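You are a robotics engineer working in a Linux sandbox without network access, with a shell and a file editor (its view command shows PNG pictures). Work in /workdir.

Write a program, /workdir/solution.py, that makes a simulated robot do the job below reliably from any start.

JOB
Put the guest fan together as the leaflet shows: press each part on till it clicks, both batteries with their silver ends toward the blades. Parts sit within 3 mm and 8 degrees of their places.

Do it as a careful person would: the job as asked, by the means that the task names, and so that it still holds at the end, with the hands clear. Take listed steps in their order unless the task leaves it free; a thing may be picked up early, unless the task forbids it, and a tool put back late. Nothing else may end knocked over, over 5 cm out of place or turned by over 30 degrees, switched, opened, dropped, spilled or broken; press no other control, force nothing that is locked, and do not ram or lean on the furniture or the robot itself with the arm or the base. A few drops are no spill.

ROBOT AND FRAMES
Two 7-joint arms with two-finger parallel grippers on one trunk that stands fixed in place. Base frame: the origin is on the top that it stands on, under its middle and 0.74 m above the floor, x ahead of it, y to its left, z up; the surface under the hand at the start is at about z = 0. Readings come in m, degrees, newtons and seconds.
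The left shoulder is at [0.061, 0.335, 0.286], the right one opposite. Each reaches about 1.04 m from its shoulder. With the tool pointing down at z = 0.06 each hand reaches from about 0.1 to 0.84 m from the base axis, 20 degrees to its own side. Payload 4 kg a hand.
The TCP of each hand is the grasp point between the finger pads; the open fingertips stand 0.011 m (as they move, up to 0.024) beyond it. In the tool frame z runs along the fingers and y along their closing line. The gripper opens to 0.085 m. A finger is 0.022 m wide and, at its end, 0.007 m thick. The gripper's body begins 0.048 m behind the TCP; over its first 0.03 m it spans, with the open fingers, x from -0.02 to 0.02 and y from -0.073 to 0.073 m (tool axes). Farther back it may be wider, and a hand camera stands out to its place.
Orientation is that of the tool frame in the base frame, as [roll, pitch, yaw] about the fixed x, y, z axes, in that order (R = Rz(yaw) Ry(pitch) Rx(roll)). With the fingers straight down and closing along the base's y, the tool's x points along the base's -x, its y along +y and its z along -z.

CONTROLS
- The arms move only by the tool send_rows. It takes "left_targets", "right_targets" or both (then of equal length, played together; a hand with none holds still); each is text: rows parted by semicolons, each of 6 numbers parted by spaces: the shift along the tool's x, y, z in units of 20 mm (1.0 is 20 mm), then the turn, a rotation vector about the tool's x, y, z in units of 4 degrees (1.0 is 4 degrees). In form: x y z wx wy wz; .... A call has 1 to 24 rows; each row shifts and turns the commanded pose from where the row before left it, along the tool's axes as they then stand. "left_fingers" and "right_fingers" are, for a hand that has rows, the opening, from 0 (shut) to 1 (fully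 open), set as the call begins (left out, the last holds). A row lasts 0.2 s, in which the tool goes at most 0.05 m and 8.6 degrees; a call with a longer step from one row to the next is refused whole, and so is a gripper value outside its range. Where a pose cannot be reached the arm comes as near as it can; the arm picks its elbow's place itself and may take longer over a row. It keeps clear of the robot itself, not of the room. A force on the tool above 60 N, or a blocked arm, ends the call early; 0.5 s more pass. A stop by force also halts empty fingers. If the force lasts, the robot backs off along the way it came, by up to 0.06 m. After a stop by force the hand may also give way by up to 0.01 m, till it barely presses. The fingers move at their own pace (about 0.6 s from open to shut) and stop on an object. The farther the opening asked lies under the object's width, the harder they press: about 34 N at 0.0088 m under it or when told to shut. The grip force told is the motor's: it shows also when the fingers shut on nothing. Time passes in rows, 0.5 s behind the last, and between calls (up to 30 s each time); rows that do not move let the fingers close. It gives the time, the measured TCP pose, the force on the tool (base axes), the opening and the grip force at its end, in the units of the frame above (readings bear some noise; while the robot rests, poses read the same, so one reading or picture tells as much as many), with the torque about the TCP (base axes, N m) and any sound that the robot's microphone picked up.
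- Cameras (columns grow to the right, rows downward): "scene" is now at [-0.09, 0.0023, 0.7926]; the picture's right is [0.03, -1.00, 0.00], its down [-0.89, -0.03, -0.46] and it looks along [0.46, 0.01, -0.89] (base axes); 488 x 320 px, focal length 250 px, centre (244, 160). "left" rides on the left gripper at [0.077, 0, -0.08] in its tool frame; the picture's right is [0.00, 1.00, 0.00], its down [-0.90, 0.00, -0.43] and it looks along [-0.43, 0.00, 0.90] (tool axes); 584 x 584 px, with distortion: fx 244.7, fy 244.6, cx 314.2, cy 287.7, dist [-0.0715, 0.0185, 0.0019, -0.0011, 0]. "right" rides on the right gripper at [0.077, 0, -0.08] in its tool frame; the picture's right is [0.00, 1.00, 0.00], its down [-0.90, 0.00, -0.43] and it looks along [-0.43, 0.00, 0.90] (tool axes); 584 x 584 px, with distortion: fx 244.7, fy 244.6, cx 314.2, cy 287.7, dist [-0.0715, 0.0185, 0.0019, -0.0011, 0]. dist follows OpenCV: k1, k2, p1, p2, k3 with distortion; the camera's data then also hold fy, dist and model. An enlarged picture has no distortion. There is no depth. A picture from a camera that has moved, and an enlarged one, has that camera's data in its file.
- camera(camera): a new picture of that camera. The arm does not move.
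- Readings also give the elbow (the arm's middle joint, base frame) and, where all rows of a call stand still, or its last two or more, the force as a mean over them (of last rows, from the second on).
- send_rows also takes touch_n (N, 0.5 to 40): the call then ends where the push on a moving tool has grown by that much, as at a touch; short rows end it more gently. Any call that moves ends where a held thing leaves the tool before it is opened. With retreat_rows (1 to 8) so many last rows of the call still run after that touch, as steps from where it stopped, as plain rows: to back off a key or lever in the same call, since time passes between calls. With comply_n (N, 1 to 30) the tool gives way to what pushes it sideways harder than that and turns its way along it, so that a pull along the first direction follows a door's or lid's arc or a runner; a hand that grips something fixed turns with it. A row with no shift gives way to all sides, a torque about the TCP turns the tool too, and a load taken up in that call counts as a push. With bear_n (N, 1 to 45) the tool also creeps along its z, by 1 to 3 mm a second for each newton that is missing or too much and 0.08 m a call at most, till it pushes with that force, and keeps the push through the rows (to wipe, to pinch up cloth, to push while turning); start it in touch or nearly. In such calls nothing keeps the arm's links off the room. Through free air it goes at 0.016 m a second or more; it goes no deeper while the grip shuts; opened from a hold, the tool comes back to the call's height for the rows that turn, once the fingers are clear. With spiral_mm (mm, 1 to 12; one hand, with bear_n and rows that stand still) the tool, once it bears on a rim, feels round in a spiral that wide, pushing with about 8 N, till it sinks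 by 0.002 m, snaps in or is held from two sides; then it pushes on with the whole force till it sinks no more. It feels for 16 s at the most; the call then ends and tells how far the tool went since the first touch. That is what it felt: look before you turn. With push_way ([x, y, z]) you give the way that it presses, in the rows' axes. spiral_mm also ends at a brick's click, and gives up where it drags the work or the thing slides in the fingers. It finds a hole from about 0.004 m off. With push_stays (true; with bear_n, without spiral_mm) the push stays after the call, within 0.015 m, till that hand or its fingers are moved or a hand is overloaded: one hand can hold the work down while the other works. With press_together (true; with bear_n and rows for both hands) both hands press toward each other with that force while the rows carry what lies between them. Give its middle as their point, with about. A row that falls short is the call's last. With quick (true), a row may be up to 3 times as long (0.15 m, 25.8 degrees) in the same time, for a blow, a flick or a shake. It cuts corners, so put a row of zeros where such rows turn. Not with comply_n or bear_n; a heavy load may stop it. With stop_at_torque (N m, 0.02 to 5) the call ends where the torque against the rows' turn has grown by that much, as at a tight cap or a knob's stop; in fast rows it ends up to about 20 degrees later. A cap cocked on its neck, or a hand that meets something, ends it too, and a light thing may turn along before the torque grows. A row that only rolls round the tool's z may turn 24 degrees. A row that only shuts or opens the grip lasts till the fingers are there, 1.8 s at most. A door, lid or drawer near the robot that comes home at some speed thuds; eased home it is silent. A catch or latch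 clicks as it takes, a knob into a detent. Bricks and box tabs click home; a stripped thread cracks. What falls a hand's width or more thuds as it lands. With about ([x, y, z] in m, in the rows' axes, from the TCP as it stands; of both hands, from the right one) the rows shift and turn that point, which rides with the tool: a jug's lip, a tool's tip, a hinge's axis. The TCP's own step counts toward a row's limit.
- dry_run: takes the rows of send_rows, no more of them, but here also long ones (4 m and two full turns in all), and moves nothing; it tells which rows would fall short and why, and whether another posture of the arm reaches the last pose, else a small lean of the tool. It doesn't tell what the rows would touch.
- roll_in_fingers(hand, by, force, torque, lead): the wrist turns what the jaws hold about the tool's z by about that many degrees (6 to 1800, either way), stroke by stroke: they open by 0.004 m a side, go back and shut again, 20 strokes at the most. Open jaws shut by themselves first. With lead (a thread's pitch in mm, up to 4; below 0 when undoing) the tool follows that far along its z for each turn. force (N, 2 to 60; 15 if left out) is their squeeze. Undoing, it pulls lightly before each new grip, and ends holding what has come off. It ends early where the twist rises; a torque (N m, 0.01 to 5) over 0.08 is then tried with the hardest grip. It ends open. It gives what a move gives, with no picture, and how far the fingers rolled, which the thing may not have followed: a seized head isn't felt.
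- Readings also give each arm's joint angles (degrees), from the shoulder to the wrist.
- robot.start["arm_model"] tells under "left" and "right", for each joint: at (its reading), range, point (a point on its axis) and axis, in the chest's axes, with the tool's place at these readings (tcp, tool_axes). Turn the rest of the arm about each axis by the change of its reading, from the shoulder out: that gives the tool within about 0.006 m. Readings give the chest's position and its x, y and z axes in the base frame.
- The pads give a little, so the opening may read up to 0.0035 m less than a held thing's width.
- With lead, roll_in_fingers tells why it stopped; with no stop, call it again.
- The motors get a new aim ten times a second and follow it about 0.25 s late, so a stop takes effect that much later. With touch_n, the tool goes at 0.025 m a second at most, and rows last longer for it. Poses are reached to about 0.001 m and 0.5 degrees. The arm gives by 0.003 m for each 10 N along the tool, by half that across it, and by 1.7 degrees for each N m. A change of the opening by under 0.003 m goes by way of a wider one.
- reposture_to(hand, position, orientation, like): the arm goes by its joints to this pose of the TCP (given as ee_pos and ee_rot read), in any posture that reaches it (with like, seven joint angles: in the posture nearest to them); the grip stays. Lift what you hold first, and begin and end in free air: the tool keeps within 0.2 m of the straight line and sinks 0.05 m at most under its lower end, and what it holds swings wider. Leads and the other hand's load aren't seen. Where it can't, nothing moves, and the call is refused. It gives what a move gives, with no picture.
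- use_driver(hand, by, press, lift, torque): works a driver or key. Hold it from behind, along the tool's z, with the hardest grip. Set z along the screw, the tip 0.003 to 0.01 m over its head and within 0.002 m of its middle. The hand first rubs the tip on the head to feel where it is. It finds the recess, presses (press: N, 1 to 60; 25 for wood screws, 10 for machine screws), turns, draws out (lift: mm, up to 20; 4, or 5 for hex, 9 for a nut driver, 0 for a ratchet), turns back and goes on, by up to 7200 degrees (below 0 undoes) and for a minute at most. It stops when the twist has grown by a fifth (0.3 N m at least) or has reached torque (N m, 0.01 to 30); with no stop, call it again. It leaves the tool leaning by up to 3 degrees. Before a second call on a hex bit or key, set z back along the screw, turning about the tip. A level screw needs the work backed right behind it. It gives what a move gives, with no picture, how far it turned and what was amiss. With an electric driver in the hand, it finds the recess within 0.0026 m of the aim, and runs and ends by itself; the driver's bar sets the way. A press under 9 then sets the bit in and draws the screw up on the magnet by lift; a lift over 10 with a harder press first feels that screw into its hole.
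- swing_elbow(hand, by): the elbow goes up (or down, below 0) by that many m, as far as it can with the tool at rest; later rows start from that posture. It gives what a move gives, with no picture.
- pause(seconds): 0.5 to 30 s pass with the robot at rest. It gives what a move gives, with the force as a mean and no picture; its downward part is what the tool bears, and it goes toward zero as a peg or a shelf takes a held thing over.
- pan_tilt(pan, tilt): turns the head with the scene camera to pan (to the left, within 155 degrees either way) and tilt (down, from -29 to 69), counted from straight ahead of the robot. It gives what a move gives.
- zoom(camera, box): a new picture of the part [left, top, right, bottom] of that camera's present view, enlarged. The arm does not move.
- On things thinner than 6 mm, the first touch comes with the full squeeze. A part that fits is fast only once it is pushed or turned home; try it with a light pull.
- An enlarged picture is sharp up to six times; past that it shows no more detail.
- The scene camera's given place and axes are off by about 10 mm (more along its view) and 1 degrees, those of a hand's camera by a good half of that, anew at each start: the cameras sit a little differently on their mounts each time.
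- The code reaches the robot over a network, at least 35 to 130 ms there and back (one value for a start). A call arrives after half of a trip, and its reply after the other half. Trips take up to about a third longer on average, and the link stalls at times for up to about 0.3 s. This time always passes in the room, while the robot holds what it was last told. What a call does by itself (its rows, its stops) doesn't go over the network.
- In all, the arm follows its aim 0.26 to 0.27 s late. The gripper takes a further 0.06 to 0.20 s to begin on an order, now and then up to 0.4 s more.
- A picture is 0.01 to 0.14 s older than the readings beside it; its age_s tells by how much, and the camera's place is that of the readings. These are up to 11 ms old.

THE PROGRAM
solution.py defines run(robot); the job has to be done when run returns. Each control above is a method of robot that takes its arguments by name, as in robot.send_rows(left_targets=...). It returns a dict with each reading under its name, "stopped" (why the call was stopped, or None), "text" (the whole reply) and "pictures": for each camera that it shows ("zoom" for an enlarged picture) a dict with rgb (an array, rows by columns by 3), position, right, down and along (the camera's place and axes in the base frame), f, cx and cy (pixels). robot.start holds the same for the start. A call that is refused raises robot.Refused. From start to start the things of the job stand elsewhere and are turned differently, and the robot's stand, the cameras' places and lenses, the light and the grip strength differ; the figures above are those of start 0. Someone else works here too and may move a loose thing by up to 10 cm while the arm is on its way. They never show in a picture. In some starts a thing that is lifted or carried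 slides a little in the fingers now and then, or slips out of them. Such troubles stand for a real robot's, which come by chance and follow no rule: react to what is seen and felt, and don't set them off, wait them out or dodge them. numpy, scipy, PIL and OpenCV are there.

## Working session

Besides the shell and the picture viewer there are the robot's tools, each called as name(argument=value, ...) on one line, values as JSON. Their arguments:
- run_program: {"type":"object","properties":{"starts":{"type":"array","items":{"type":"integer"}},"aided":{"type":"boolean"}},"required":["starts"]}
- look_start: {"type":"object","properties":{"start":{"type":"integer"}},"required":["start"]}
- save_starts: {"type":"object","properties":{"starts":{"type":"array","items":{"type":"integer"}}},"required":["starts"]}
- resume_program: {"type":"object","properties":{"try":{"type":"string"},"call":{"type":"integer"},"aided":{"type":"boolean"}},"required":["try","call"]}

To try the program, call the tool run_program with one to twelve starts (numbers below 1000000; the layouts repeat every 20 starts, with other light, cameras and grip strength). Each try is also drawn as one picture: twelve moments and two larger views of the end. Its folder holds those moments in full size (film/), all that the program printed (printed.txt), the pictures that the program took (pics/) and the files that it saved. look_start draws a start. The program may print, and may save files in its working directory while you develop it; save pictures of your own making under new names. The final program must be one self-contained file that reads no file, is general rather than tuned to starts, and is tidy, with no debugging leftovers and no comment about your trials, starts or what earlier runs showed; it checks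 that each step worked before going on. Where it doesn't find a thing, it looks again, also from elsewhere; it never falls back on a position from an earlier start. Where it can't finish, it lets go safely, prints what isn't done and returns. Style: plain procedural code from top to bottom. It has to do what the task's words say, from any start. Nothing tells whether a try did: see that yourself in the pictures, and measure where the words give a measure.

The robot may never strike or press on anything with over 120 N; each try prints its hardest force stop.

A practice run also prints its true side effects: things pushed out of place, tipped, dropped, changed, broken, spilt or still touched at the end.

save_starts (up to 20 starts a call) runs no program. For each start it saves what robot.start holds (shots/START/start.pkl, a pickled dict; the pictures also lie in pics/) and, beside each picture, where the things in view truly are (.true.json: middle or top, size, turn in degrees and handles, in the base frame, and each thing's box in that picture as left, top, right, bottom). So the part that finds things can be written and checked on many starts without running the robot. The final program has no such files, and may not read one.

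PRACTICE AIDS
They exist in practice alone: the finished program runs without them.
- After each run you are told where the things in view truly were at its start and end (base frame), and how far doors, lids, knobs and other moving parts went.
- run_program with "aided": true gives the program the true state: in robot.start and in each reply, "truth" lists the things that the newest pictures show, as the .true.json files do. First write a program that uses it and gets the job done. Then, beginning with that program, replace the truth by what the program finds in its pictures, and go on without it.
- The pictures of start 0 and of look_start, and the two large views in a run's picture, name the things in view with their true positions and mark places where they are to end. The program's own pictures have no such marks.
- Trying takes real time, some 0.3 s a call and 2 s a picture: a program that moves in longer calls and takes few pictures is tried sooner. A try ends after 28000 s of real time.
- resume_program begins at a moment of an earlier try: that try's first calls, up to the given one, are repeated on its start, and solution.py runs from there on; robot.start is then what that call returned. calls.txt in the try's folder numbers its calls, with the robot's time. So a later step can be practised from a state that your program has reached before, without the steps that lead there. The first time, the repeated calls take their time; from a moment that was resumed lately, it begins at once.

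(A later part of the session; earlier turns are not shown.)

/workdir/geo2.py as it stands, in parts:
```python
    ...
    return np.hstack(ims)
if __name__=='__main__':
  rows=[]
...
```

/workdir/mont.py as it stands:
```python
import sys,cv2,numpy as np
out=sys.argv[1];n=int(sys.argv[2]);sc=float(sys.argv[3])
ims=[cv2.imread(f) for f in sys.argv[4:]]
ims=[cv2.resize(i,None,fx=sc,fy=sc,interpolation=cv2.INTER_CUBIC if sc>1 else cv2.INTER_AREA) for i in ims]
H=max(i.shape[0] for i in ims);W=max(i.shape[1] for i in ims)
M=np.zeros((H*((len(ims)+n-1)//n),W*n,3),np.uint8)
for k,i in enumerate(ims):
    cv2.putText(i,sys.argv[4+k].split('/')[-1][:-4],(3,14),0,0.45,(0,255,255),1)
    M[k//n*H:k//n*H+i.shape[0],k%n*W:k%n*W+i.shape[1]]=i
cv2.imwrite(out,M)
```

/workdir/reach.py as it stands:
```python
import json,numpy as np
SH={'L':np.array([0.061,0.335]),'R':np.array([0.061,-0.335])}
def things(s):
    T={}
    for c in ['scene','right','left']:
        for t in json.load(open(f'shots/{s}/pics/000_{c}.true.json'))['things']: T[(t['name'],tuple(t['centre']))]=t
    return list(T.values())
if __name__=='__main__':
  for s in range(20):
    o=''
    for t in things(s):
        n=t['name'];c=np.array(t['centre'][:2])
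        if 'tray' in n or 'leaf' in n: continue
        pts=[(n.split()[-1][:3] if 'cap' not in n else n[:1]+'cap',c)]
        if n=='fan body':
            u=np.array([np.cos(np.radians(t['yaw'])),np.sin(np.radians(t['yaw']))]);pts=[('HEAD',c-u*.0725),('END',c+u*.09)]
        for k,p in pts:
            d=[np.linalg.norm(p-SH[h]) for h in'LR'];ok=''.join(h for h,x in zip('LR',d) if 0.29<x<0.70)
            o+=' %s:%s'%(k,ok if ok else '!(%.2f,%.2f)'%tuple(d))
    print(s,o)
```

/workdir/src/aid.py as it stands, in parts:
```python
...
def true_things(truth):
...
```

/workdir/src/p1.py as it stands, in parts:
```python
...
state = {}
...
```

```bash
        poses.append((p, R))
    return poses + [goal]


def park_pose(hand):
    out = 10.0 * SIDE[hand]
    R = tool_axes(out + 180, 30)
    return SHOULDER[hand] + 0.28 * towards(out) + 0.49 * UP + HAND_LENGTH * R[:, 2], R


def aloft(hand, pose, height):
    """An easy pose at this height, more or less over the given one."""
    outwards = (pose[0] - SHOULDER[hand]) * [1, 1, 0]
    p = SHOULDER[hand] + unit(outwards) * np.clip(np.linalg.norm(outwards), 0.33, 0.56)
    return np.array([min(p[0], 0.42), p[1], height]), tool_axes(heading(outwards) + 180, 10)


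def lift_to(hand, height):
    pose = state["aim"][hand]
    if pose[0][2] < height:
        move(hand, [raised(pose, height - pose[0][2])], step=0.02)


def park(hand):
    """Take the hand out of the way of the other one and of the scene camera."""
    if state["parked"][hand]:
        return
    lift_to(hand, 0.11)
    pose = state["aim"][hand]
    if pose[0][2] < 0.3:
        move(hand, route(hand, pose, aloft(hand, pose, 0.2)))
    lift_to(hand, 0.38)
    goal = park_pose(hand)
    call("reposture_to", hand=hand, position=goal[0].tolist(), like=upright_posture(hand, goal),
         orientation=Rotation.from_matrix(goal[1]).as_euler("xyz", degrees=True).tolist())
    state["aim"][hand], state["parked"][hand] = measured(hand), True


def travel(hand, goal, **options):
    """Bring the hand to a pose above the things on the table, with the other hand out of the way."""
    park(HANDS[1 - HANDS.index(hand)])
    start, poses = state["aim"][hand], []
    if state["parked"][hand]:
        poses = route(hand, start, aloft(hand, goal, 0.3))
        start = poses[-1]
    move(hand, poses + route(hand, start, goal), **options)
EOF
cat > src/p4.py <<'EOF'


# ---------------------------------------------------------------- choosing grips

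def seat_of(step):
    _, along, height = STEPS[step]
    return chain(state["body"], (np.array([along, 0.0, height]), np.eye(3)))


def obstacles(but=None):
    """Points along the upper edges of all that stands on the table."""
    things = [thing for thing in state["things"] if thing is not but]
    points = [placed(thing["pose"], FOOTPRINTS[thing["kind"]]) for thing in things]
    body = FOOTPRINTS["body"] + [0, 0, 0.012 * (state["step"] > 3)]
    return np.concatenate(points + [placed(state["body"], body)])


def finger_gap(pose, grip, points):
    """How near the open fingers come to these points."""
    x, y, z = placed(inverse(pose), points).T
    above = fingertip(grip["opening"]) - z
    outer = grip["opening"] / 2 + np.interp(above, [0.002, 0.006, 0.02, 0.07], [0.007, 0.012, 0.014, 0.05])
    return float(np.maximum(np.maximum(abs(x) - FINGER_HALF_WIDTH, abs(y) - outer), -above).min(initial=1.0))


def make_grip(kind, yaw, lean, shift, slack, width=None):
    """A way to hold a part: the tool's pose in the part's frame, and the opening to come down with."""
    part = PARTS[kind]
    width = width or part["width"]
    R = tool_axes(yaw, lean)
    low_corner = FINGER_HALF_WIDTH * abs(R[2, 0]) - shift * R[2, 0]
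    tips = max(part["tip"], part["least"] + low_corner) * UP + shift * R[:, 0]
    cost = (lean / 20) ** 2 + (abs(shift) / 0.004) ** 2 * (kind != "switch cap") + (0.014 - slack) / 0.006
    return dict(pose=(tips - fingertip(width) * R[:, 2], R), width=width, opening=width + slack, cost=cost,
                name=(kind, yaw, lean, shift, width))


def grips_for(kind):
    leans = {"cover": (-12, 0, 12, 25, 38), "battery": (-10, 0, 10)}.get(kind, (-15, -8, 0, 8, 15, 22))
    shifts = {"switch cap": (-0.0042, 0.0042, 0.006), "cover": (0,), "battery": (-0.002, 0, 0.002)}.get(kind, (-0.003, 0, 0.003))
    return [make_grip(kind, yaw, lean, shift, slack) for yaw in ((0, 180) if kind == "battery" else (0,))
            for lean in leans for shift in shifts for slack in (0.012, 0.005)]


def spare_grips_for(kind):
    """Grips that do for moving a part to a better place, though not for fitting it."""
    if kind == "battery":
        return [make_grip(kind, yaw, lean, shift, 0.012, width=0.051)
                for yaw in (90, -90) for lean in (-15, 0, 15, 25) for shift in (-0.005, 0, 0.005)]
    if kind == "cover":
        return [make_grip(kind, 0, lean, shift, 0.008) for lean in (-10, 0, 10) for shift in (-0.02, 0.02)]
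    return []


def slot_height(grip, spin):
    """How far above its seat the switch cap is when the fingers are about to meet the guard or the cover."""
    edges = np.array([[-0.0087, 0, 0.0222], [-0.011, 0, 0.0254], [0.009, 0, 0.018]])
    pose = chain((np.zeros(3), turn("z", spin)), grip["pose"])
    for height in np.arange(0.005, 0.03, 0.0005):
        if finger_gap(raised(pose, height), grip, edges) > 0.001:
            break
    return height


def easiest_spin(hand, pose, grip, spins, points=None):
    """The cost and the turn with which the hand best holds a part at this pose."""
    choices = []
    for spin in spins:
        tool = chain(spun(pose, spin), grip["pose"])
        cost = max(strain(hand, tool), strain(hand, raised(tool, 0.065)))
        if points is not None and cost < 30:
            cost += min(12.0, (max(0.0, 0.004 - finger_gap(tool, grip, points)) / 0.0016) ** 2)
            cost += 6 * sum(hand == other and np.linalg.norm(tool[0] - bad[0]) < 0.03 and np.trace(tool[1].T @ bad[1]) > 2.85
                            for other, bad in state["failed"])
        choices.append((cost, spin))
    return min(choices)


def easiest_seating(hand, grip, step):
    kind = STEPS[step][0]
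    if kind != "switch cap":
        return easiest_spin(hand, seat_of(step), grip, PARTS[kind]["spins"])
    return min((easiest_spin(hand, seat_of(step), grip, [spin])[0] + (slot_height(grip, spin) / 0.008) ** 3, spin)
               for spin in (0, 180))


def near(points, position, distance):
    return points[np.linalg.norm(points[:, :2] - position[:2], axis=1) < distance]


def best_pick(thing, grips, step=None):
    """The cost, hand, grip and turn for picking a thing up; with a step, for fitting it too."""
    points = near(obstacles(but=thing), thing["pose"][0], 0.075)
    choices = []
    for hand in HANDS:
        for grip in grips:
            cost, spin = easiest_spin(hand, thing["pose"], grip, PARTS[thing["kind"]]["spins"], points)
            if step is not None and cost < 30:
                cost += easiest_seating(hand, grip, step)[0]
            choices.append((cost + grip["cost"] + 0.4 * state["parked"][hand], hand, grip, spin))
    return min(choices, key=lambda choice: choice[0])


def free_spots(kind, close_to, but=None):
    """Places on the bare table or on a tray with room for this part, the nearest and most central first."""
    points = obstacles(but)
    room = np.linalg.norm(FOOTPRINTS[kind][:, :2], axis=1).max() + 0.022
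    spots = []
    for x in np.arange(0.16, 0.47, 0.02):
        for y in np.arange(-0.36, 0.37, 0.02):
            spot = np.array([x, y, 0.0])
            inside = [thing for thing in state["things"] if thing["kind"] in ("guard", "rotor") and thing is not but]
            covered = any(np.linalg.norm((pose[0] - spot)[:2]) < 0.06 for pose in [state["body"]] + [t["pose"] for t in inside])
            by_leaflet = state["leaflet"] is not None and placed(inverse(state["leaflet"]), spot)[0] > -room - 0.03
            if not covered and not by_leaflet and not len(near(points, spot, room)):
                spots.append(spot + floor_at(spot) * UP)
    return sorted(spots, key=lambda spot: np.linalg.norm((spot - close_to)[:2]) + 3 * max(0.0, abs(spot[1]) - 0.16))


def best_stopover(hand, kind, grip, step, close_to):
    """A pose to set the held part down at, from which it is easy to fit."""
    choices = []
    for spot in free_spots(kind, close_to)[:40:8]:
        for spin in range(0, 360, 30):
            pose = (spot, turn("z", spin))
            cost = easiest_spin(hand, pose, grip, [0])[0] + 5 * np.linalg.norm(spot - close_to)
            if len(PARTS[kind]["spins"]) < 3 and cost < 10:
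                upright = [g for g in grips_for(kind) if g["cost"] < 0.4]
                cost += best_pick(dict(kind=kind, pose=pose), upright, step)[0]
            choices.append((cost, pose))
    if not choices:
        raise Trouble("there is no room to set the %s down" % kind)
    return min(choices, key=lambda choice: choice[0])[1]


# ---------------------------------------------------------------- handling parts

def holding(hand):
    held = state["held"]
    return held is not None and reading(hand, "finger_force") > 8 and \
        -0.004 < reading(hand, "gripper_width") - held["grip"]["width"] < 0.003


def tool_for(part_pose):
    """The tool's pose that has the held part at this pose."""
    return chain(part_pose, inverse(state["held"]["in_hand"]))


def held_pose(hand):
    return chain(measured(hand), state["held"]["in_hand"])


def push(hand):
    return reading(hand, "wrist_force")[2]


def pick_up(hand, thing, grip, spin):
    kind = thing["kind"]
    tool = chain(spun(thing["pose"], spin), grip["pose"])
    travel(hand, raised(tool, 0.085), opening=grip["opening"])
    pictures = [look(hand, kind, thing["pose"], 0.025)]
    pose = measure_part(kind, thing["pose"], pictures, 0.028)
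    clear = PARTS[kind]["height"] - PARTS[kind]["tip"] + 0.008
    move(hand, [raised(chain(spun(pose, spin), grip["pose"]), clear)], step=0.02)
    pictures.append(look(hand, kind, pose, 0.006))
    thing["pose"] = measure_part(kind, pose, pictures, 0.004)
    pose = spun(thing["pose"], spin)
    tool = chain(pose, grip["pose"])
    state["failed"].append((hand, tool))
    move(hand, [raised(tool, clear)], step=0.01)
    if follow(hand, [tool], step=0.003, touch_n=4) and measured(hand)[0][2] > tool[0][2] + 0.0015:
        raise Trouble("a finger came down on something beside the %s" % kind)
    settle(hand, tool, within=0.0005, tries=4)
    set_fingers(hand, 0.0)
    found, nominal = chain(inverse(measured(hand)), pose), inverse(grip["pose"])
    lean = np.degrees(Rotation.from_matrix(found[1] @ nominal[1].T).as_rotvec()[1])
    state["held"] = dict(kind=kind, hand=hand, grip=grip, came_from=pose, in_hand=(found[0] * [1, 0, 1], turn("y", lean) @ nominal[1]))
    state["things"] = [other for other in state["things"] if other is not thing]
    if not holding(hand):
        raise Trouble("the fingers did not get hold of the %s" % kind)
    state["failed"].pop()
    move(hand, [raised(state["aim"][hand], CARRY_HEIGHT - pose[0][2])], step=0.012)
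    check_held(hand)


def carry(hand, part_pose):
    """Bring the held part over this pose."""
    lift_to(hand, measured(hand)[0][2] + CARRY_HEIGHT - held_pose(hand)[0][2] - 0.002)
    travel(hand, tool_for(raised(part_pose, CARRY_HEIGHT - part_pose[0][2])))
    if not holding(hand):
        raise Trouble("the %s is no longer held" % state["held"]["kind"])


def let_go(hand):
    """Take the load off the fingers, open them a little and draw them up."""
    if push(hand) > 3:
        follow(hand, [raised(state["aim"][hand], min(0.008, (push(hand) - 2) / 3000))])
    set_fingers(hand, state["held"]["grip"]["width"] + 0.008)
    state["held"] = None
    move(hand, [raised(state["aim"][hand], 0.025)], step=0.008)
    lift_to(hand, 0.11)


def set_down(hand, pose):
    """Stand the held part on the table or on a tray. Returns whether the place was free."""
    kind = state["held"]["kind"]
    carry(hand, pose)
    follow(hand, [tool_for(raised(pose, 0.012))], step=0.005, touch_n=3) or \
        follow(hand, [tool_for(raised(pose, -0.007))], step=0.0015, touch_n=3)
    landed = held_pose(hand)
    if landed[0][2] > pose[0][2] + 0.0065:
        return False
    let_go(hand)
    state["things"].append(dict(kind=kind, pose=(np.r_[landed[0][:2], floor_at(landed[0])], turn("z", heading(landed[1][:, 0])))))
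    return True


def line_up(hand, step, spin, height):
    """Bring the held part just over its seat, looking at the fan and at the part on the way."""
    kind = STEPS[step][0]
    carry(hand, spun(seat_of(step), spin))
    before = seat_of(step)[0]
    measure_body(hand, step, 0.025)
    if np.linalg.norm(seat_of(step)[0] - before) > 0.01:
        cost, spin = easiest_seating(hand, state["held"]["grip"], step)
        if cost > 12:
            raise Trouble("the fan now lies where this hand cannot fit the %s" % kind)
        carry(hand, spun(seat_of(step), spin))
        measure_body(hand, step, 0.01)
    check_held(hand)
    move(hand, [tool_for(raised(spun(seat_of(step), spin), CARRY_HEIGHT - STEPS[step][2]))], step=0.01)
    move(hand, [tool_for(raised(spun(seat_of(step), spin), height))], step=0.005, touch_n=5)
    before = seat_of(step)[0]
    measure_body(hand, step, 0.004)
    if np.linalg.norm(seat_of(step)[0] - before) > 0.004:
        raise Trouble("the fan has moved")
    check_held(hand)
    seat = spun(seat_of(step), spin)
    move(hand, [tool_for(raised(seat, height))], step=0.005)
    settle(hand, tool_for(raised(seat, height)))
    return seat


def press(hand, above_seat):
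    """Push down till it clicks. above_seat() tells how far the part still has to go. Returns whether it clicked."""
    state["heard"] = []
    follow(hand, [raised(state["aim"][hand], -above_seat() - 0.001)], step=0.001, touch_n=9)
    for _ in range(30):
        if clicked() and push(hand) > 6 or push(hand) > (28 if above_seat() < 0.008 else 14) or above_seat() < -0.005:
            break
        follow(hand, [raised(state["aim"][hand], -0.001)], rest=1)
    return clicked() and above_seat() < 0.003


def press_on(hand, step):
    """Press the held part home and let go of it."""
    kind, _, seat_height = STEPS[step]
    for _ in range(3):
        spin = easiest_seating(hand, state["held"]["grip"], step)[1]
        seat = line_up(hand, step, spin, PARTS[kind]["entry"] + 0.005 - seat_height)
        if press(hand, lambda: held_pose(hand)[0][2] - seat[0][2]):
            let_go(hand)
            return
        move(hand, [raised(state["aim"][hand], 0.025)], step=0.005)
    raise Trouble("the %s does not click" % kind)


def set_on_stem(hand, step):
    """The fingers do not fit between guard and cover, so the switch cap is first set loosely on its stem."""
    grip = state["held"]["grip"]
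    spin = easiest_seating(hand, grip, step)[1]
    seat = line_up(hand, step, spin, slot_height(grip, spin) + 0.007)
    lowest = tool_for(raised(seat, slot_height(grip, wrap(heading(seat[1][:, 0]) - heading(state["body"][1][:, 0])))))
    follow(hand, [lowest], step=0.001, touch_n=2.5)
    lowest = raised(lowest, max(0.0, measured(hand)[0][2] - lowest[0][2]))
    if settle(hand, lowest, within=0.00035, tries=14) > 0.001:
        raise Trouble("the switch cap does not come over its stem")
    let_go(hand)


def press_with_finger(step):
    """Press the switch cap home with one finger of a hand that is tilted so that the other clears the cover."""
    opening = 0.06
    for attempt in range(4):
        choices = []
        for hand in HANDS:
            for side in (1, -1):
                for lean in (-10, 0, 10):
                    R = turn("y", -8) @ tool_axes(90 * side, lean)
                    tip = R @ [0, side * (opening / 2 + 0.0068), fingertip(opening)]
                    touch = (np.array([(0, 0.001, -0.001, 0)[attempt], 0, PARTS["switch cap"]["height"]]) - tip, R)
                    tool = chain(seat_of(step), touch)
                    cost = max(strain(hand, tool), strain(hand, raised(tool, 0.07))) + (lean / 10) ** 2 + 0.4 * state["parked"][hand]
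                    choices.append((cost, hand, touch))
        _, hand, touch = min(choices, key=lambda choice: choice[0])
        travel(hand, raised(chain(seat_of(step), touch), 0.07), opening=opening)
        measure_body(hand, step, 0.025)
        travel(hand, raised(chain(seat_of(step), touch), 0.07))
        move(hand, [raised(chain(seat_of(step), touch), 0.02)], step=0.005, touch_n=5)
        measure_body(hand, step, 0.004)
        tool = chain(seat_of(step), touch)
        move(hand, [raised(tool, 0.016)], step=0.005)
        settle(hand, raised(tool, 0.016))
        home = press(hand, lambda: measured(hand)[0][2] - tool[0][2])
        move(hand, [raised(state["aim"][hand], 0.025)], step=0.008)
        lift_to(hand, 0.11)
        if home:
            return
    raise Trouble("the switch cap does not click")


def fit_part(step):
    """One try at a step of the leaflet. Returns whether it is done; if not, the part was moved to a better place."""
    kind = STEPS[step][0]
    if not any(thing["kind"] == kind for thing in state["things"]):
        survey()
    candidates = [thing for thing in state["things"] if thing["kind"] == kind]
    if not candidates:
        raise Trouble("the %s is nowhere to be seen" % kind)
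    picks = [(best_pick(thing, grips_for(kind), step), thing) for thing in candidates]
    (cost, hand, grip, spin), thing = min(picks, key=lambda pick: pick[0][0])
    note("plan", kind, round(cost, 1), hand, grip["name"][1:4], spin)
    if cost > 8:
        spare = best_pick(thing, grips_for(kind) + spare_grips_for(kind))
        if spare[0] + 5 < cost:
            _, hand, grip, spin = spare
            note("relay", round(spare[0], 1), hand, grip["name"][1:], spin)
            pick_up(hand, thing, grip, spin)
            if not set_down(hand, best_stopover(hand, kind, grip, step, thing["pose"][0])):
                raise Trouble("the place for the %s is not free" % kind)
            return False
    pick_up(hand, thing, grip, spin)
    if kind == "switch cap":
        set_on_stem(hand, step)
        press_with_finger(step)
    else:
        press_on(hand, step)
    return True


def make_safe():
    """Set down what is held, open the hands and take them up."""
    held = state["held"]
    if held and holding(held["hand"]):
        hand, kind = held["hand"], held["kind"]
        spots = free_spots(kind, held["came_from"][0])
        for pose in [held["came_from"]] + [(spot, held["came_from"][1]) for spot in spots[:30:10]]:
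            if set_down(hand, pose):
                break
    if state["held"]:
        let_go(state["held"]["hand"])
    for hand in HANDS:
        park(hand)


def run(robot):
    state.update(robot=robot, reading=robot.start, heard=[], parked=dict.fromkeys(HANDS, False), leaflet=None,
                 body=None, things=[], held=None, failed=[], step=0, mounts={})
    state["aim"] = {hand: measured(hand) for hand in HANDS}
    surveyed, tries = False, 0
    while state["step"] < len(STEPS) and tries < 8:
        tries += 1
        try:
            if not surveyed:
                make_safe()
                survey()
                surveyed = True
            for hand in HANDS:
                if hand not in state["mounts"]:
                    calibrate(hand)
            if fit_part(state["step"]):
                print("The %s has clicked home." % STEPS[state["step"]][0])
                state.update(step=state["step"] + 1, failed=[])
                tries = 0
        except (Trouble, robot.Refused) as trouble:
            print("Trying again:", trouble)
            surveyed = False
    for _ in range(3):
        try:
            make_safe()
            break
        except (Trouble, robot.Refused) as trouble:
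            print("While taking the hands away:", trouble)
    missing = [kind for kind, _, _ in STEPS[state["step"]:]]
    print("Not fitted: " + ", ".join(missing) if missing else "The fan is put together.")
EOF
cat >> src/p2.py <<'EOF'


def ray_to_plane(picture, pixel, height):
    """The point at this height that a pixel of an enlarged picture shows."""
    ray = camera_axes(picture) @ [(pixel[0] - picture["cx"]) / picture["f"], (pixel[1] - picture["cy"]) / picture["f"], 1]
    return picture["position"] + ray * (height - picture["position"][2]) / ray[2]


def hand_view(hand):
    """The hand's camera as it stands now, without taking a picture."""
    start = state["robot"].start
    view = start["pictures"][hand]
    at_start = np.array(start[hand + "_ee_pos"]), Rotation.from_euler("xyz", start[hand + "_ee_rot"], degrees=True).as_matrix()
    view = with_pose(view, *chain(chain(measured(hand), inverse(at_start)), (view["position"], camera_axes(view))))
    return corrected(view, state["mounts"].get(hand, np.zeros(6)))


def close_up(hand, points, margin):
    """An enlarged picture by the hand's camera of these points and of a margin round them."""
    around = np.concatenate([points + margin * towards(angle) for angle in range(0, 360, 45)])
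    picture = corrected(enlarge(hand, hand_view(hand), around), state["mounts"].get(hand, np.zeros(6)))
    return dict(picture, tool=measured(hand), opening=reading(hand, "gripper_width"))
EOF
cat > src/p3b.py <<'EOF'


# ---------------------------------------------------------------- calibrating the hands' cameras

def red_crosses(picture, expected):
    """The pixels of the two red crosses in the battery bay, or None."""
    rgb = cv2.GaussianBlur(picture["rgb"].astype(np.float32), (0, 0), 0.8) + 2
    redness = np.log(rgb[..., 0] / rgb[..., 1])
    count, labels, stats, middles = cv2.connectedComponentsWithStats((redness - np.median(redness) > 0.5).astype(np.uint8))
    scale = picture["f"] / ((expected.mean(0) - picture["position"]) @ picture["along"])
    spots = []
    for i in range(1, count):
        red, green, blue = np.median(rgb[labels == i], axis=0)
        if 0.5 < stats[i, cv2.CC_STAT_AREA] / scale ** 2 / 28e-6 < 1.7 and blue > 0.6 * green:
            spots.append(middles[i])
    span = np.diff(project(picture, expected), axis=0)[0]
    pairs = [(np.linalg.norm(b - a - span), np.array([a, b])) for a in spots for b in spots]
    miss, pair = min(pairs, key=lambda pair: pair[0], default=(np.inf, None))
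    return pair if miss < 0.25 * np.linalg.norm(span) else None


def calibrate(hand):
    """Find how the hand's camera really sits, from views of the red crosses from several sides."""
    crosses = placed(state["body"], CROSSES)
    optical_axis = unit(np.array([-0.43, 0, 0.9]))
    views = []
    # turn from the easiest yaw, lean, where the crosses lie across and up the picture, distance
    for spin, lean, across, up, distance in [(0, 10, 0, 0, 0.24), (0, 10, 0.06, 0.04, 0.19), (0, 10, -0.06, 0.04, 0.19),
                                             (70, 20, 0, 0.02, 0.19), (70, 5, 0.03, 0, 0.24), (0, 22, 0, 0.06, 0.23),
                                             (-70, 5, -0.03, 0, 0.24), (-70, 20, 0, 0.02, 0.19)]:
        choices = []
        for give in (0, 20, -20, 40, -40):
            for bow in (0, -10, 10):
                R = tool_axes(heading(crosses.mean(0) - SHOULDER[hand]) + 180 + spin + give, lean + bow)
                pose = (crosses.mean(0) - R @ (np.array([0.077 + up, across, -0.08]) + distance * optical_axis), R)
                choices.append((strain(hand, pose) + abs(give) / 20 + abs(bow) / 10, pose))
        cost, pose = min(choices, key=lambda choice: choice[0])
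        if cost > 8:
            continue
        travel(hand, raised(pose, max(0.0, 0.095 - pose[0][2])), opening=FULL_OPENING, rest=1)
        picture = close_up(hand, crosses, 0.02 if views else 0.045)
        pixels = red_crosses(picture, crosses)
        log("cal", picture, hand=hand, pixels=pixels)
        if pixels is not None:
            if not views:
                crosses = np.array([ray_to_plane(picture, pixel, CROSSES[0, 2]) for pixel in pixels])
            views.append((picture, pixels))
    if len(views) < 5:
        raise Trouble("the %s hand does not see the marks on the fan" % hand)

    def misses(x):
        body = (np.array([x[6], x[7], 0.0]), turn("z", np.degrees(x[8])))
        seen = [(project(corrected(picture, x), placed(body, CROSSES)) - pixels) / picture["f"] * 0.2 for picture, pixels in views]
        return np.r_[np.ravel(seen) / 0.0001, x[:3] / 0.007, x[3:6] / 0.012]

    yaw = heading(crosses[1] - crosses[0])
    head = crosses[0] - turn("z", yaw) @ CROSSES[0]
    solved = least_squares(misses, np.r_[np.zeros(6), head[:2], np.radians(yaw)], x_scale=1e-3, loss="soft_l1")
    note("cal", hand, len(views), (solved.x[:6] * 1e3).round(1), "res", np.sort(abs(solved.fun[:-6]))[[len(views) * 2, -3, -1]].round(1))
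    if np.sort(abs(solved.fun))[-3] > 5:
        raise Trouble("the views of the %s hand do not agree" % hand)
    state["mounts"][hand] = solved.x[:6]
    state["body"] = (np.array([solved.x[6], solved.x[7], 0.0]), turn("z", np.degrees(solved.x[8])))
EOF
cat > src/dev.py <<'EOF'


import pickle
LOG = []
def note(*a):
    print("  %.0f" % state["reading"]["t"], *a)
def log(tag, picture, **more):
    rec = {k: v for k, v in picture.items() if k not in ("rgb", "cache")}
    rec.update(png=cv2.imencode(".png", picture["rgb"][:, :, ::-1])[1], tag=tag, t=state["reading"]["t"], step=state["step"],
               truth=state.get("truth"), body=state["body"], **more)
    if state["held"]: rec["held"] = dict(state["held"])
    with open("log%03d_%s.pkl" % (len(LOG), tag), "wb") as f: pickle.dump(rec, f)
    LOG.append(tag)
_call = call
def call(control, **arguments):
    reply = _call(control, **arguments)
    if "truth" in reply and control in ("camera", "zoom"): state["truth"] = reply["truth"]
    if "left_elbow" in reply:
        for h in HANDS:
            e = reply[h + "_elbow"]
            if (e[2] < 0.3 or abs(e[1]) > 0.6) and not state.get("warned" + h) == state["step"]:
                state["warned" + h] = state["step"]; note("ELBOW", h, e, round(wrist_twist(h, measured(h))))
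    for l in reply["text"].splitlines():
        if l.startswith("heard") and "snap" not in l: note(l)
    return reply
EOF
cat > src/aid.py <<'EOF'


def ring(r, z, n=60):
    return np.array([r * towards(a) + z * UP for a in np.arange(n) * 360 / n])
def box(x0, x1, hy, z):
    xs = np.arange(x0, x1, 0.002); ys = np.arange(-hy, hy, 0.002)
    return np.array([[x, y, z] for x in xs for y in (-hy, hy)] + [[x, y, z] for x in (x0, x1) for y in ys])
FOOTPRINTS = {"motor": ring(.012, .018), "rotor": ring(.044, .008, 120), "rotor cap": ring(.0105, .011), "guard": ring(.056, .016, 160),
              "battery": box(-.025, .025, .007, .012), "cover": box(-.062, .062, .0145, .018), "switch cap": ring(.007, .012),
              "body": np.r_[ring(.052, .026, 160), box(.052, .197, .0145, .018)],
              "tray": np.r_[box(-.14, .14, .12, .012), box(-.135, .135, .115, .012)]}
NAMES = {"fan motor": "motor", "five-blade rotor": "rotor", "rotor cap": "rotor cap", "fan guard": "guard", "blue battery": "battery",
         "battery cover": "cover", "switch cap": "switch cap", "fan body": "body", "fan head tray": "tray", "fan handle tray": "tray",
         "guest fan leaflet": "leaflet"}
def true_things(truth):
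    out = []
    for t in truth:
        kind = NAMES[t["name"]]; c = np.array(t["centre"], float); u = towards(t["yaw"]); R = turn("z", t["yaw"])
        p = np.r_[c[:2], t["foot_top_z"][0]]
        if kind == "body": p = p - 0.0725 * u
        if kind == "rotor": p = p - 0.003 * u
        if kind in ("tray", "leaflet"): R = turn("z", t["yaw"] + 90)
        if kind == "leaflet": p = p - 0.097 * R[:, 0]
        if kind == "cover" and t["tilt"] > 3: p[2] = c[2] - 0.009
        out.append(dict(kind=kind, pose=(p, R), tilt=t["tilt"]))
    return out
def floor_at(p):
    return TRAY_FLOOR * any(t["kind"] == "tray" and (abs(placed(inverse(t["pose"]), p)[:2]) < TRAY_HALF).all() for t in state["things"])
def survey():
    for h in HANDS: park(h)
    call("pan_tilt", pan=0, tilt=62)
    view = call("camera", camera="scene")["pictures"]["scene"]; log("wide", view)
    seen = {}
    for x0, x1 in ((0.03, 0.31), (0.31, 0.64)):
        for y0, y1 in ((-0.63, -0.21), (-0.21, 0.21), (0.21, 0.63)):
            log("tile", enlarge("scene", view, np.array([[x, y, 0.012] for x in (x0 - .01, x1 + .01) for y in (y0 - .01, y1 + .01)])))
            seen.update({(t["name"], tuple(t["centre"])): t for t in state["truth"]})
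    things = true_things(seen.values())
    state["body"] = [t["pose"] for t in things if t["kind"] == "body"][0]
    state["leaflet"] = [t["pose"] for t in things if t["kind"] == "leaflet"][0]
    seats = [(STEPS[s][0], seat_of(s)[0]) for s in range(state["step"])]
    state["things"] = [t for t in things if t["kind"] not in ("body", "leaflet") and not any(k == t["kind"] and np.linalg.norm(p - t["pose"][0]) < 0.006 for k, p in seats)]
    if len(LOG) > 8: note("survey", [(t["kind"], (t["pose"][0] * 1e3).round().tolist(), t["tilt"]) for t in state["things"] if t["kind"] == STEPS[state["step"]][0]])
def look(hand, kind, pose, margin):
    F = FOOTPRINTS[kind][::5]
    picture = close_up(hand, placed(pose, np.r_[F * [1, 1, 0], F * [1, 1, 0] * (0.2 if kind in ("guard", "rotor", "motor") else 1) + PARTS[kind]["height"] * UP]), margin)
    log("part", picture, kind=kind, guess=pose, hand=hand, margin=margin)
    return picture
def measure_part(kind, guess, pictures, reach):
    L = [t for t in true_things(state["truth"]) if t["kind"] == kind and np.linalg.norm(t["pose"][0] - guess[0]) < reach and t["tilt"] < 15]
    if not L: raise Trouble("the %s is not where it was" % kind)
    pose = min(L, key=lambda t: np.linalg.norm(t["pose"][0] - guess[0]))["pose"]
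    return pose if len(PARTS[kind]["spins"]) < 3 else (pose[0], guess[1])
def measure_body(hand, step, margin):
    F = FOOTPRINTS["body"]; F = F[F[:, 0] < 0.155] if step < 4 else F[F[:, 0] > 0.03]
    picture = close_up(hand, placed(state["body"], F[::4]), margin)
    log("body", picture, hand=hand, margin=margin)
    L = [t for t in true_things(state["truth"]) if t["kind"] == "body"]
    if not L: raise Trouble("the fan is not where it was")
    if np.linalg.norm(L[0]["pose"][0] - state["body"][0]) > 0.01: note("BODY MOVED", (L[0]["pose"][0] - state["body"][0]).round(3), margin)
    state["body"] = L[0]["pose"]
def check_held(hand):
    held = state["held"]; kind = held["kind"]; pose = held_pose(hand)
    if not holding(hand): raise Trouble("the %s is no longer held" % kind)
    F = FOOTPRINTS[kind][::5]
    picture = close_up(hand, placed(pose, np.r_[F * [1, 1, 0], F * [1, 1, 0] * (0.2 if kind in ("guard", "rotor", "motor") else 1) + PARTS[kind]["height"] * UP]), 0.006)
    log("held", picture, kind=kind, guess=pose, hand=hand)
    L = [t for t in true_things(state["truth"]) if t["kind"] == kind and np.linalg.norm(t["pose"][0] - pose[0]) < 0.02]
    if L:
        d = pose[1].T @ (L[0]["pose"][0] - pose[0])
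        if np.linalg.norm(d) > 0.0016 or L[0]["tilt"] > 2:
            note("SLID", kind, (d * 1e3).round(1), L[0]["tilt"])
            if L[0]["tilt"] > 4: raise Trouble("the %s has turned in the fingers" % kind)
            held["in_hand"] = (placed(inverse(measured(hand)), L[0]["pose"][0]) * [1, 0, 1], held["in_hand"][1])
EOF
cat src/p1.py src/p2.py src/p3b.py src/p4.py src/dev.py src/aid.py > solution.py; python -c "import solution"
```

```text
/dev/vda        252G  1.5G   80G   2% /
```

run_program(starts=[42], aided=true)

```text
start 42: the program crashed; ended at 21 s after 13 calls; force stops 0; side effects: none; picture: runs/015_start42/film.png
truly, at the start (base frame, m): fan body middle [0.246, -0.062, 0.013], turned -18.0 degrees; fan motor middle [0.196, 0.06, 0.015], turned 146.0 degrees; five-blade rotor middle [0.218, 0.323, 0.016], turned -105.0 degrees; rotor cap middle [0.455, 0.269, 0.006], turned 112.0 degrees; fan guard middle [0.342, 0.296, 0.021], turned -90.0 degrees; blue battery middle [0.217, -0.292, 0.012], turned -152.0 degrees; blue battery middle [0.213, -0.336, 0.012], turned 7.0 degrees; battery cover middle [0.368, -0.227, 0.014], turned 39.0 degrees; switch cap middle [0.307, -0.301, 0.011], turned 65.0 degrees; guest fan leaflet middle [0.602, -0.03, 0.133], turned -93.0 degrees; fan head tray middle [0.277, 0.286, 0.006], turned -90.0 degrees; fan handle tray middle [0.312, -0.286, 0.006], turned -89.0 degrees
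truly, at the end (base frame, m): fan body middle [0.246, -0.062, 0.013], turned -18.0 degrees; fan motor middle [0.196, 0.06, 0.015], turned 146.0 degrees; five-blade rotor middle [0.218, 0.323, 0.016], turned -105.0 degrees; rotor cap middle [0.455, 0.269, 0.006], turned 112.0 degrees; fan guard middle [0.342, 0.296, 0.021], turned -90.0 degrees; blue battery middle [0.217, -0.292, 0.012], turned -152.0 degrees; blue battery middle [0.213, -0.336, 0.012], turned 7.0 degrees; battery cover middle [0.368, -0.227, 0.014], turned 39.0 degrees; switch cap middle [0.307, -0.301, 0.011], turned 65.0 degrees
Traceback (most recent call last):
  File "solution.py", line 801, in run
    survey()
    ~~~~~~^^
  File "solution.py", line 885, in survey
    state["leaflet"] = [t["pose"] for t in things if t["kind"] == "leaflet"][0]
                       ~~~~~~~~~~~~~~~~~~~~~~~~~~~~~~~~~~~~~~~~~~~~~~~~~~~~~^^^
IndexError: list index out of range
```

```bash
cd /workdir && sed -i 's/^    seen = {}$/    seen = {(t["name"], tuple(t["centre"])): t for t in state["truth"]}/' src/aid.py && cat > mk.sh <<'EOF'
#!/bin/bash
cd /workdir
case $1 in
 aid) cat src/p1.py src/p2.py src/p3b.py src/p4.py src/dev.py src/aid.py > solution.py;;
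 dev) cat src/p1.py src/p2.py src/p3.py src/p3a.py src/p3b.py src/p4.py src/dev.py src/dev2.py > solution.py;;
esac
python -c "import solution"; rm -rf __pycache__
EOF
chmod +x mk.sh; ./mk.sh aid; wc -l solution.py
```

```text
919 solution.py
```

run_program(starts=[42], aided=true)

```text
start 42: the program crashed; ended at 21 s after 13 calls; force stops 0; side effects: none; picture: runs/016_start42/film.png
truly, at the start (base frame, m): fan body middle [0.246, -0.062, 0.013], turned -18.0 degrees; fan motor middle [0.196, 0.06, 0.015], turned 146.0 degrees; five-blade rotor middle [0.218, 0.323, 0.016], turned -105.0 degrees; rotor cap middle [0.455, 0.269, 0.006], turned 112.0 degrees; fan guard middle [0.342, 0.296, 0.021], turned -90.0 degrees; blue battery middle [0.217, -0.292, 0.012], turned -152.0 degrees; blue battery middle [0.213, -0.336, 0.012], turned 7.0 degrees; battery cover middle [0.368, -0.227, 0.014], turned 39.0 degrees; switch cap middle [0.307, -0.301, 0.011], turned 65.0 degrees; guest fan leaflet middle [0.602, -0.03, 0.133], turned -93.0 degrees; fan head tray middle [0.277, 0.286, 0.006], turned -90.0 degrees; fan handle tray middle [0.312, -0.286, 0.006], turned -89.0 degrees
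truly, at the end (base frame, m): fan body middle [0.246, -0.062, 0.013], turned -18.0 degrees; fan motor middle [0.196, 0.06, 0.015], turned 146.0 degrees; five-blade rotor middle [0.218, 0.323, 0.016], turned -105.0 degrees; rotor cap middle [0.455, 0.269, 0.006], turned 112.0 degrees; fan guard middle [0.342, 0.296, 0.021], turned -90.0 degrees; blue battery middle [0.217, -0.292, 0.012], turned -152.0 degrees; blue battery middle [0.213, -0.336, 0.012], turned 7.0 degrees; battery cover middle [0.368, -0.227, 0.014], turned 39.0 degrees; switch cap middle [0.307, -0.301, 0.011], turned 65.0 degrees
Traceback (most recent call last):
  File "solution.py", line 801, in run
    survey()
    ~~~~~~^^
  File "solution.py", line 885, in survey
    state["leaflet"] = [t["pose"] for t in things if t["kind"] == "leaflet"][0]
                       ~~~~~~~~~~~~~~~~~~~~~~~~~~~~~~~~~~~~~~~~~~~~~~~~~~~~~^^^
IndexError: list index out of range
```

```bash
cd /workdir && ls runs/016_start42; python - <<'EOF'
import pickle,glob
for f in sorted(glob.glob('runs/016_start42/*.pkl')):
    r=pickle.load(open(f,'rb'));print(f[-14:],[t['name'][-7:] for t in r['truth']])
EOF
python mont.py m.png 1 2 runs/016_start42/pics/*_scene.png; ls runs/016_start42/pics
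```

```text
calls.txt
film
film.png
log000_wide.pkl
log001_tile.pkl
log002_tile.pkl
log003_tile.pkl
log004_tile.pkl
log005_tile.pkl
log006_tile.pkl
pics
printed.txt
solution.py
og000_wide.pkl ['an body', 'n motor', 'e rotor', 'tor cap', 'n guard', 'battery', 'battery', 'y cover', 'tch cap']
og001_tile.pkl ['an body', 'n motor', 'e rotor', 'tor cap', 'n guard', 'battery', 'battery', 'y cover', 'tch cap']
og002_tile.pkl ['an body', 'n motor', 'e rotor', 'tor cap', 'n guard', 'battery', 'battery', 'y cover', 'tch cap']
og003_tile.pkl ['an body', 'n motor', 'e rotor', 'tor cap', 'n guard', 'battery', 'battery', 'y cover', 'tch cap']
og004_tile.pkl ['an body', 'n motor', 'e rotor', 'tor cap', 'n guard', 'battery', 'battery', 'y cover', 'tch cap']
og005_tile.pkl ['an body', 'n motor', 'e rotor', 'tor cap', 'n guard', 'battery', 'battery', 'y cover', 'tch cap']
og006_tile.pkl ['an body', 'n motor', 'e rotor', 'tor cap', 'n guard', 'battery', 'battery', 'y cover', 'tch cap']
000_left.json
000_left.png
000_right.json
000_right.png
000_scene.json
000_scene.png
009_scene.json
009_scene.png
010_zoom.json
010_zoom.png
011_zoom.json
011_zoom.png
012_zoom.json
012_zoom.png
013_zoom.json
013_zoom.png
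014_zoom.json
014_zoom.png
015_zoom.json
015_zoom.png
```

View /workdir/m.png

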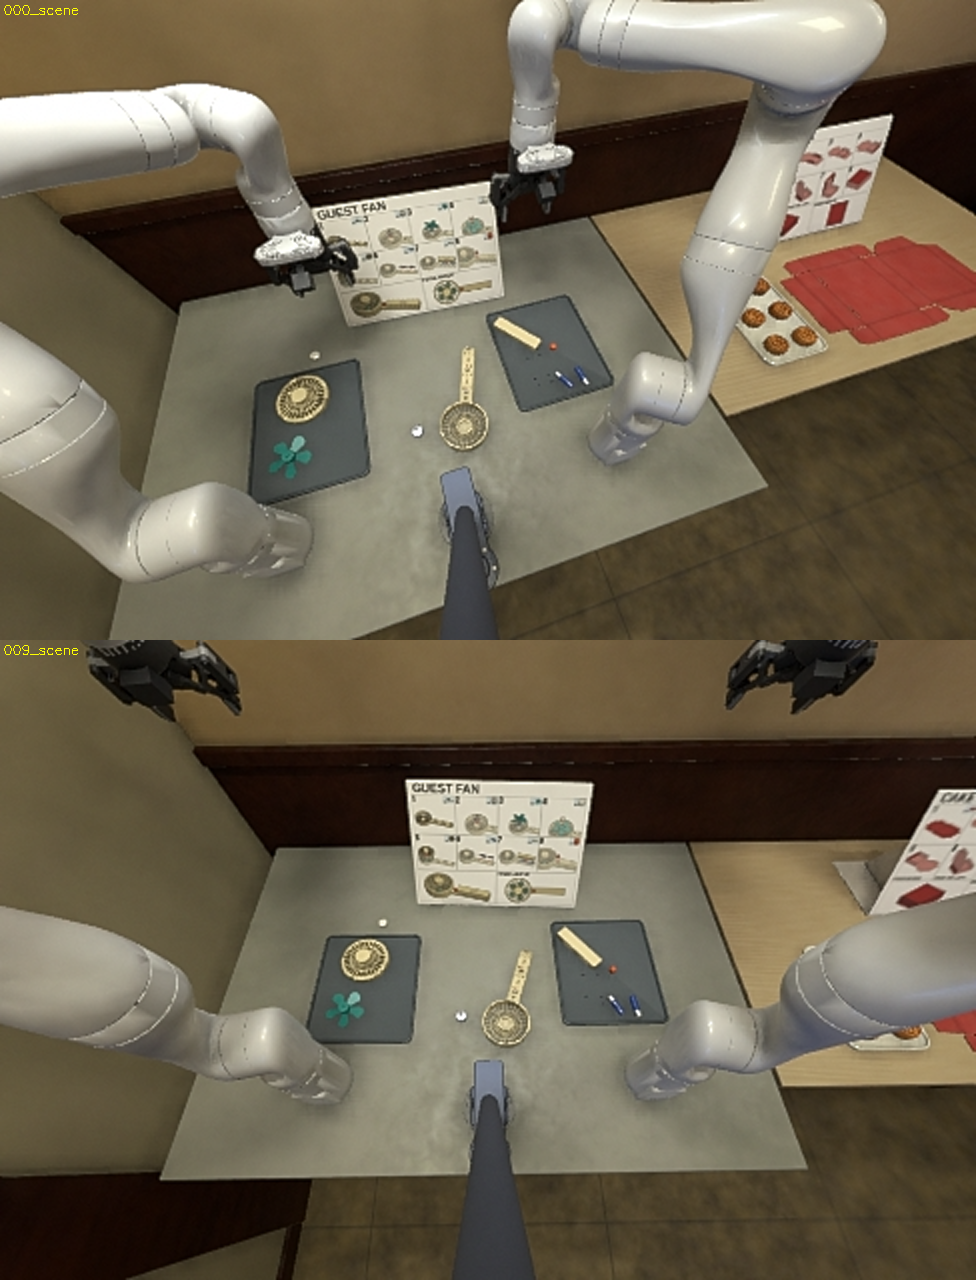

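```bash
cd /workdir && python - <<'EOF'
from reach import *
T=[[[t['centre'] for t in things(s) if t['name']=='fan body'][0],[{k:t[k] for k in('name','centre','yaw','tilt','foot_top_z')} for t in things(s) if 'tray' in t['name'] or 'leaf' in t['name']]] for s in range(20)]
s=open('src/aid.py').read()
s=s.replace("def true_things(truth):","FIXED = %r\ndef true_things(truth):"%T)
s=s.replace("    things = true_things(seen.values())\n","""    if "fixed" not in state:
        b = [t["centre"] for t in seen.values() if t["name"] == "fan body"][0]
        state["fixed"] = min(FIXED, key=lambda f: np.linalg.norm(np.subtract(f[0], b)))[1]
    things = true_things([t for t in seen.values() if "tray" not in t["name"] and "leaf" not in t["name"]] + state["fixed"])
""")
open('src/aid.py','w').write(s)
EOF
./mk.sh aid
```

```text
(no output)
```

run_program(starts=[42], aided=true)

```text
start 42: the program ran to its end; ended at 549 s after 456 calls; force stops 0; side effects: none; picture: runs/017_start42/film.png
truly, at the start (base frame, m): fan body middle [0.246, -0.062, 0.013], turned -18.0 degrees; fan motor middle [0.196, 0.06, 0.015], turned 146.0 degrees; five-blade rotor middle [0.218, 0.323, 0.016], turned -105.0 degrees; rotor cap middle [0.455, 0.269, 0.006], turned 112.0 degrees; fan guard middle [0.342, 0.296, 0.021], turned -90.0 degrees; blue battery middle [0.217, -0.292, 0.012], turned -152.0 degrees; blue battery middle [0.213, -0.336, 0.012], turned 7.0 degrees; battery cover middle [0.368, -0.227, 0.014], turned 39.0 degrees; switch cap middle [0.307, -0.301, 0.011], turned 65.0 degrees; guest fan leaflet middle [0.602, -0.03, 0.133], turned -93.0 degrees; fan head tray middle [0.277, 0.286, 0.006], turned -90.0 degrees; fan handle tray middle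 [0.312, -0.286, 0.006], turned -89.0 degrees
truly, at the end (base frame, m): fan body middle [0.477, 0.405, 0.021], turned 4.0 degrees; fan motor middle [0.405, 0.399, 0.032], turned 170.0 degrees; five-blade rotor middle [0.408, 0.397, 0.045], turned -53.0 degrees; rotor cap middle [0.407, 0.399, 0.057], turned 65.0 degrees; fan guard middle [0.407, 0.399, 0.05], turned -130.0 degrees; battery cover middle [0.539, 0.41, 0.025], turned -175.0 degrees; switch cap middle [0.469, 0.404, 0.028], turned -172.0 degrees
  46 cal left 8 [ -2.6   0.1 -10.3 -14.5   1.5  -0.4] res [0.6 2.1 2.5]
  77 cal right 8 [  1.3   6.1   1.7  -2.2 -11.6  -8.7] res [0.4 1.3 2.4]
  77 plan motor 0.3 right (0, 0, 0) 45
The motor has clicked home.
  107 plan rotor 0.5 right (0, 8, 0) 30
  127 SLID rotor [ 1.2 -0.  -1.5] 1
The rotor has clicked home.
  146 plan rotor cap 0.7 left (0, 0, 0) 0
The rotor cap has clicked home.
  187 plan guard 0.5 left (0, -8, 0) 195
  209 SLID guard [-1.1 -0.2  1.2] 1
The guard has clicked home.
  225 plan battery 2.1 left (0, -10, 0) 0
  246 SLID battery [-0.8  0.3 -1.4] 4
  249 SLID battery [0.7 0.4 0.7] 4
The battery has clicked home.
  266 plan battery 4.1 left (180, 0, 0) 0
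The battery has clicked home.
  302 plan cover 0.4 left (0, 0, 0) 0
  321 SLID cover [-0.4  0.5 -1.9] 0
The cover has clicked home.
  348 plan switch cap 3.5 left (0, 15, 0.006) 0
Trying again: stopped in row 4 (left hand): the held thing left the tool; the commanded pose is now the measured one
  432 survey [('switch cap', [238.0, -59.0, 13.0], 0)]
  432 plan switch cap 15.9 left (0, 15, 0.006) 0
Trying again: a finger came down on something beside the switch cap
  454 survey [('switch cap', [498.0, 413.0, 467.0], 22)]
  454 plan switch cap 9.6 left (0, 22, 0.006) 0
  454 relay 1.4 left (0, 15, -0.0042, 0.014) 0
  460 heard: thud
Trying again: stopped in row 19 (left hand): the held thing left the tool; the commanded pose is now the measured one
  463 survey [('switch cap', [465.0, 411.0, 22.0], 4)]
  463 plan switch cap 15.9 left (0, 15, 0.006) 0
Trying again: a finger came down on something beside the switch cap
  480 survey [('switch cap', [466.0, 411.0, 22.0], 4)]
  480 plan switch cap 15.9 left (0, 15, 0.006) 30
Trying again: a finger came down on something beside the switch cap
  497 survey [('switch cap', [468.0, 404.0, 22.0], 4)]
  497 plan switch cap 15.9 left (0, 15, 0.006) 60
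Trying again: a finger came down on something beside the switch cap
  514 survey [('switch cap', [468.0, 404.0, 22.0], 4)]
  514 plan switch cap 15.9 left (0, 15, 0.006) 315
Trying again: a finger came down on something beside the switch cap
  532 survey [('switch cap', [468.0, 404.0, 22.0], 4)]
  532 plan switch cap 16.0 left (0, 15, 0.006) 285
Trying again: a finger came down on something beside the switch cap
Not fitted: switch cap
```

```bash
cd /workdir && awk '$2>368 && $2<462' runs/017_start42/calls.txt | awk '{printf "%s:%s:%s  ",$1,$2,substr($4,1,4)}'; echo; cat > lg.py <<'EOF'
import pickle,glob,cv2,sys,numpy as np
def load(f):
    r=pickle.load(open(f,'rb'));r['rgb']=cv2.imdecode(r['png'],1)[:,:,::-1].copy();r['file']=f;return r
def sheet(ims,n,sc,out='m.png',labels=None):
    ims=[cv2.resize(i[:,:,::-1],None,fx=sc,fy=sc,interpolation=cv2.INTER_AREA) for i in ims]
    H=max(i.shape[0] for i in ims);W=max(i.shape[1] for i in ims)
    M=np.zeros((H*((len(ims)+n-1)//n),W*n,3),np.uint8)
    for k,i in enumerate(ims):
        if labels: cv2.putText(i,labels[k],(3,12),0,0.42,(0,255,255),1)
        M[k//n*H:k//n*H+i.shape[0],k%n*W:k%n*W+i.shape[1]]=i
    cv2.imwrite(out,M)
if __name__=='__main__':
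    run,t0,t1,n,sc=sys.argv[1],float(sys.argv[2]),float(sys.argv[3]),int(sys.argv[4]),float(sys.argv[5])
    R=[load(f) for f in sorted(glob.glob('runs/%s/log*.pkl'%run))];R=[r for r in R if t0<=r['t']<=t1 and r['tag']!='tile']
    sheet([r['rgb'] for r in R],n,sc,labels=['%s %.0f'%(r['file'].split('/')[-1][3:-4],r['t']) for r in R])
EOF
python lg.py 017_start42 360 456 4 0.55
```

```text
286:368.2:send  287:369.0:send  288:369.8:send  289:370.6:send  290:371.4:send  291:373.4:send  292:374.2:send  293:375.0:send  294:375.8:send  295:376.6:send  296:377.4:send  297:378.2:send  298:379.1:send  299:379.9:send  300:380.7:send  301:381.5:send  302:383.3:send  303:384.7:send  304:385.7:send  305:388.7:send  306:388.8:zoom  307:389.7:send  308:392.5:send  309:392.6:zoom  310:393.4:send  311:394.4:send  312:395.2:send  313:396.0:send  314:396.8:send  315:397.6:send  316:401.8:send  317:402.8:send  318:403.8:send  319:404.8:send  320:405.8:send  321:406.9:send  322:408.4:send  323:410.0:send  324:411.5:send  325:412.5:send  326:413.5:send  327:414.5:send  328:415.5:send  329:416.5:send  330:417.5:send  331:418.5:send  332:420.1:send  333:421.5:send  334:422.9:send  335:424.7:send  336:427.3:send  337:430.9:repo  338:432.0:pan_  339:432.1:came  340:432.1:zoom  341:432.2:zoom  342:432.3:zoom  343:432.4:zoom  344:432.5:zoom  345:432.6:zoom  346:438.7:send  347:440.9:send  348:441.0:zoom  349:442.4:send  350:442.5:zoom  351:443.3:send  352:444.8:send  353:446.0:send  354:448.0:send  355:450.4:send  356:453.4:repo  357:454.4:pan_  358:454.5:came  359:454.6:zoom  360:454.7:zoom  361:454.8:zoom  362:454.9:zoom  363:455.0:zoom  364:455.1:zoom  365:460.0:send  366:461.6:repo  
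```

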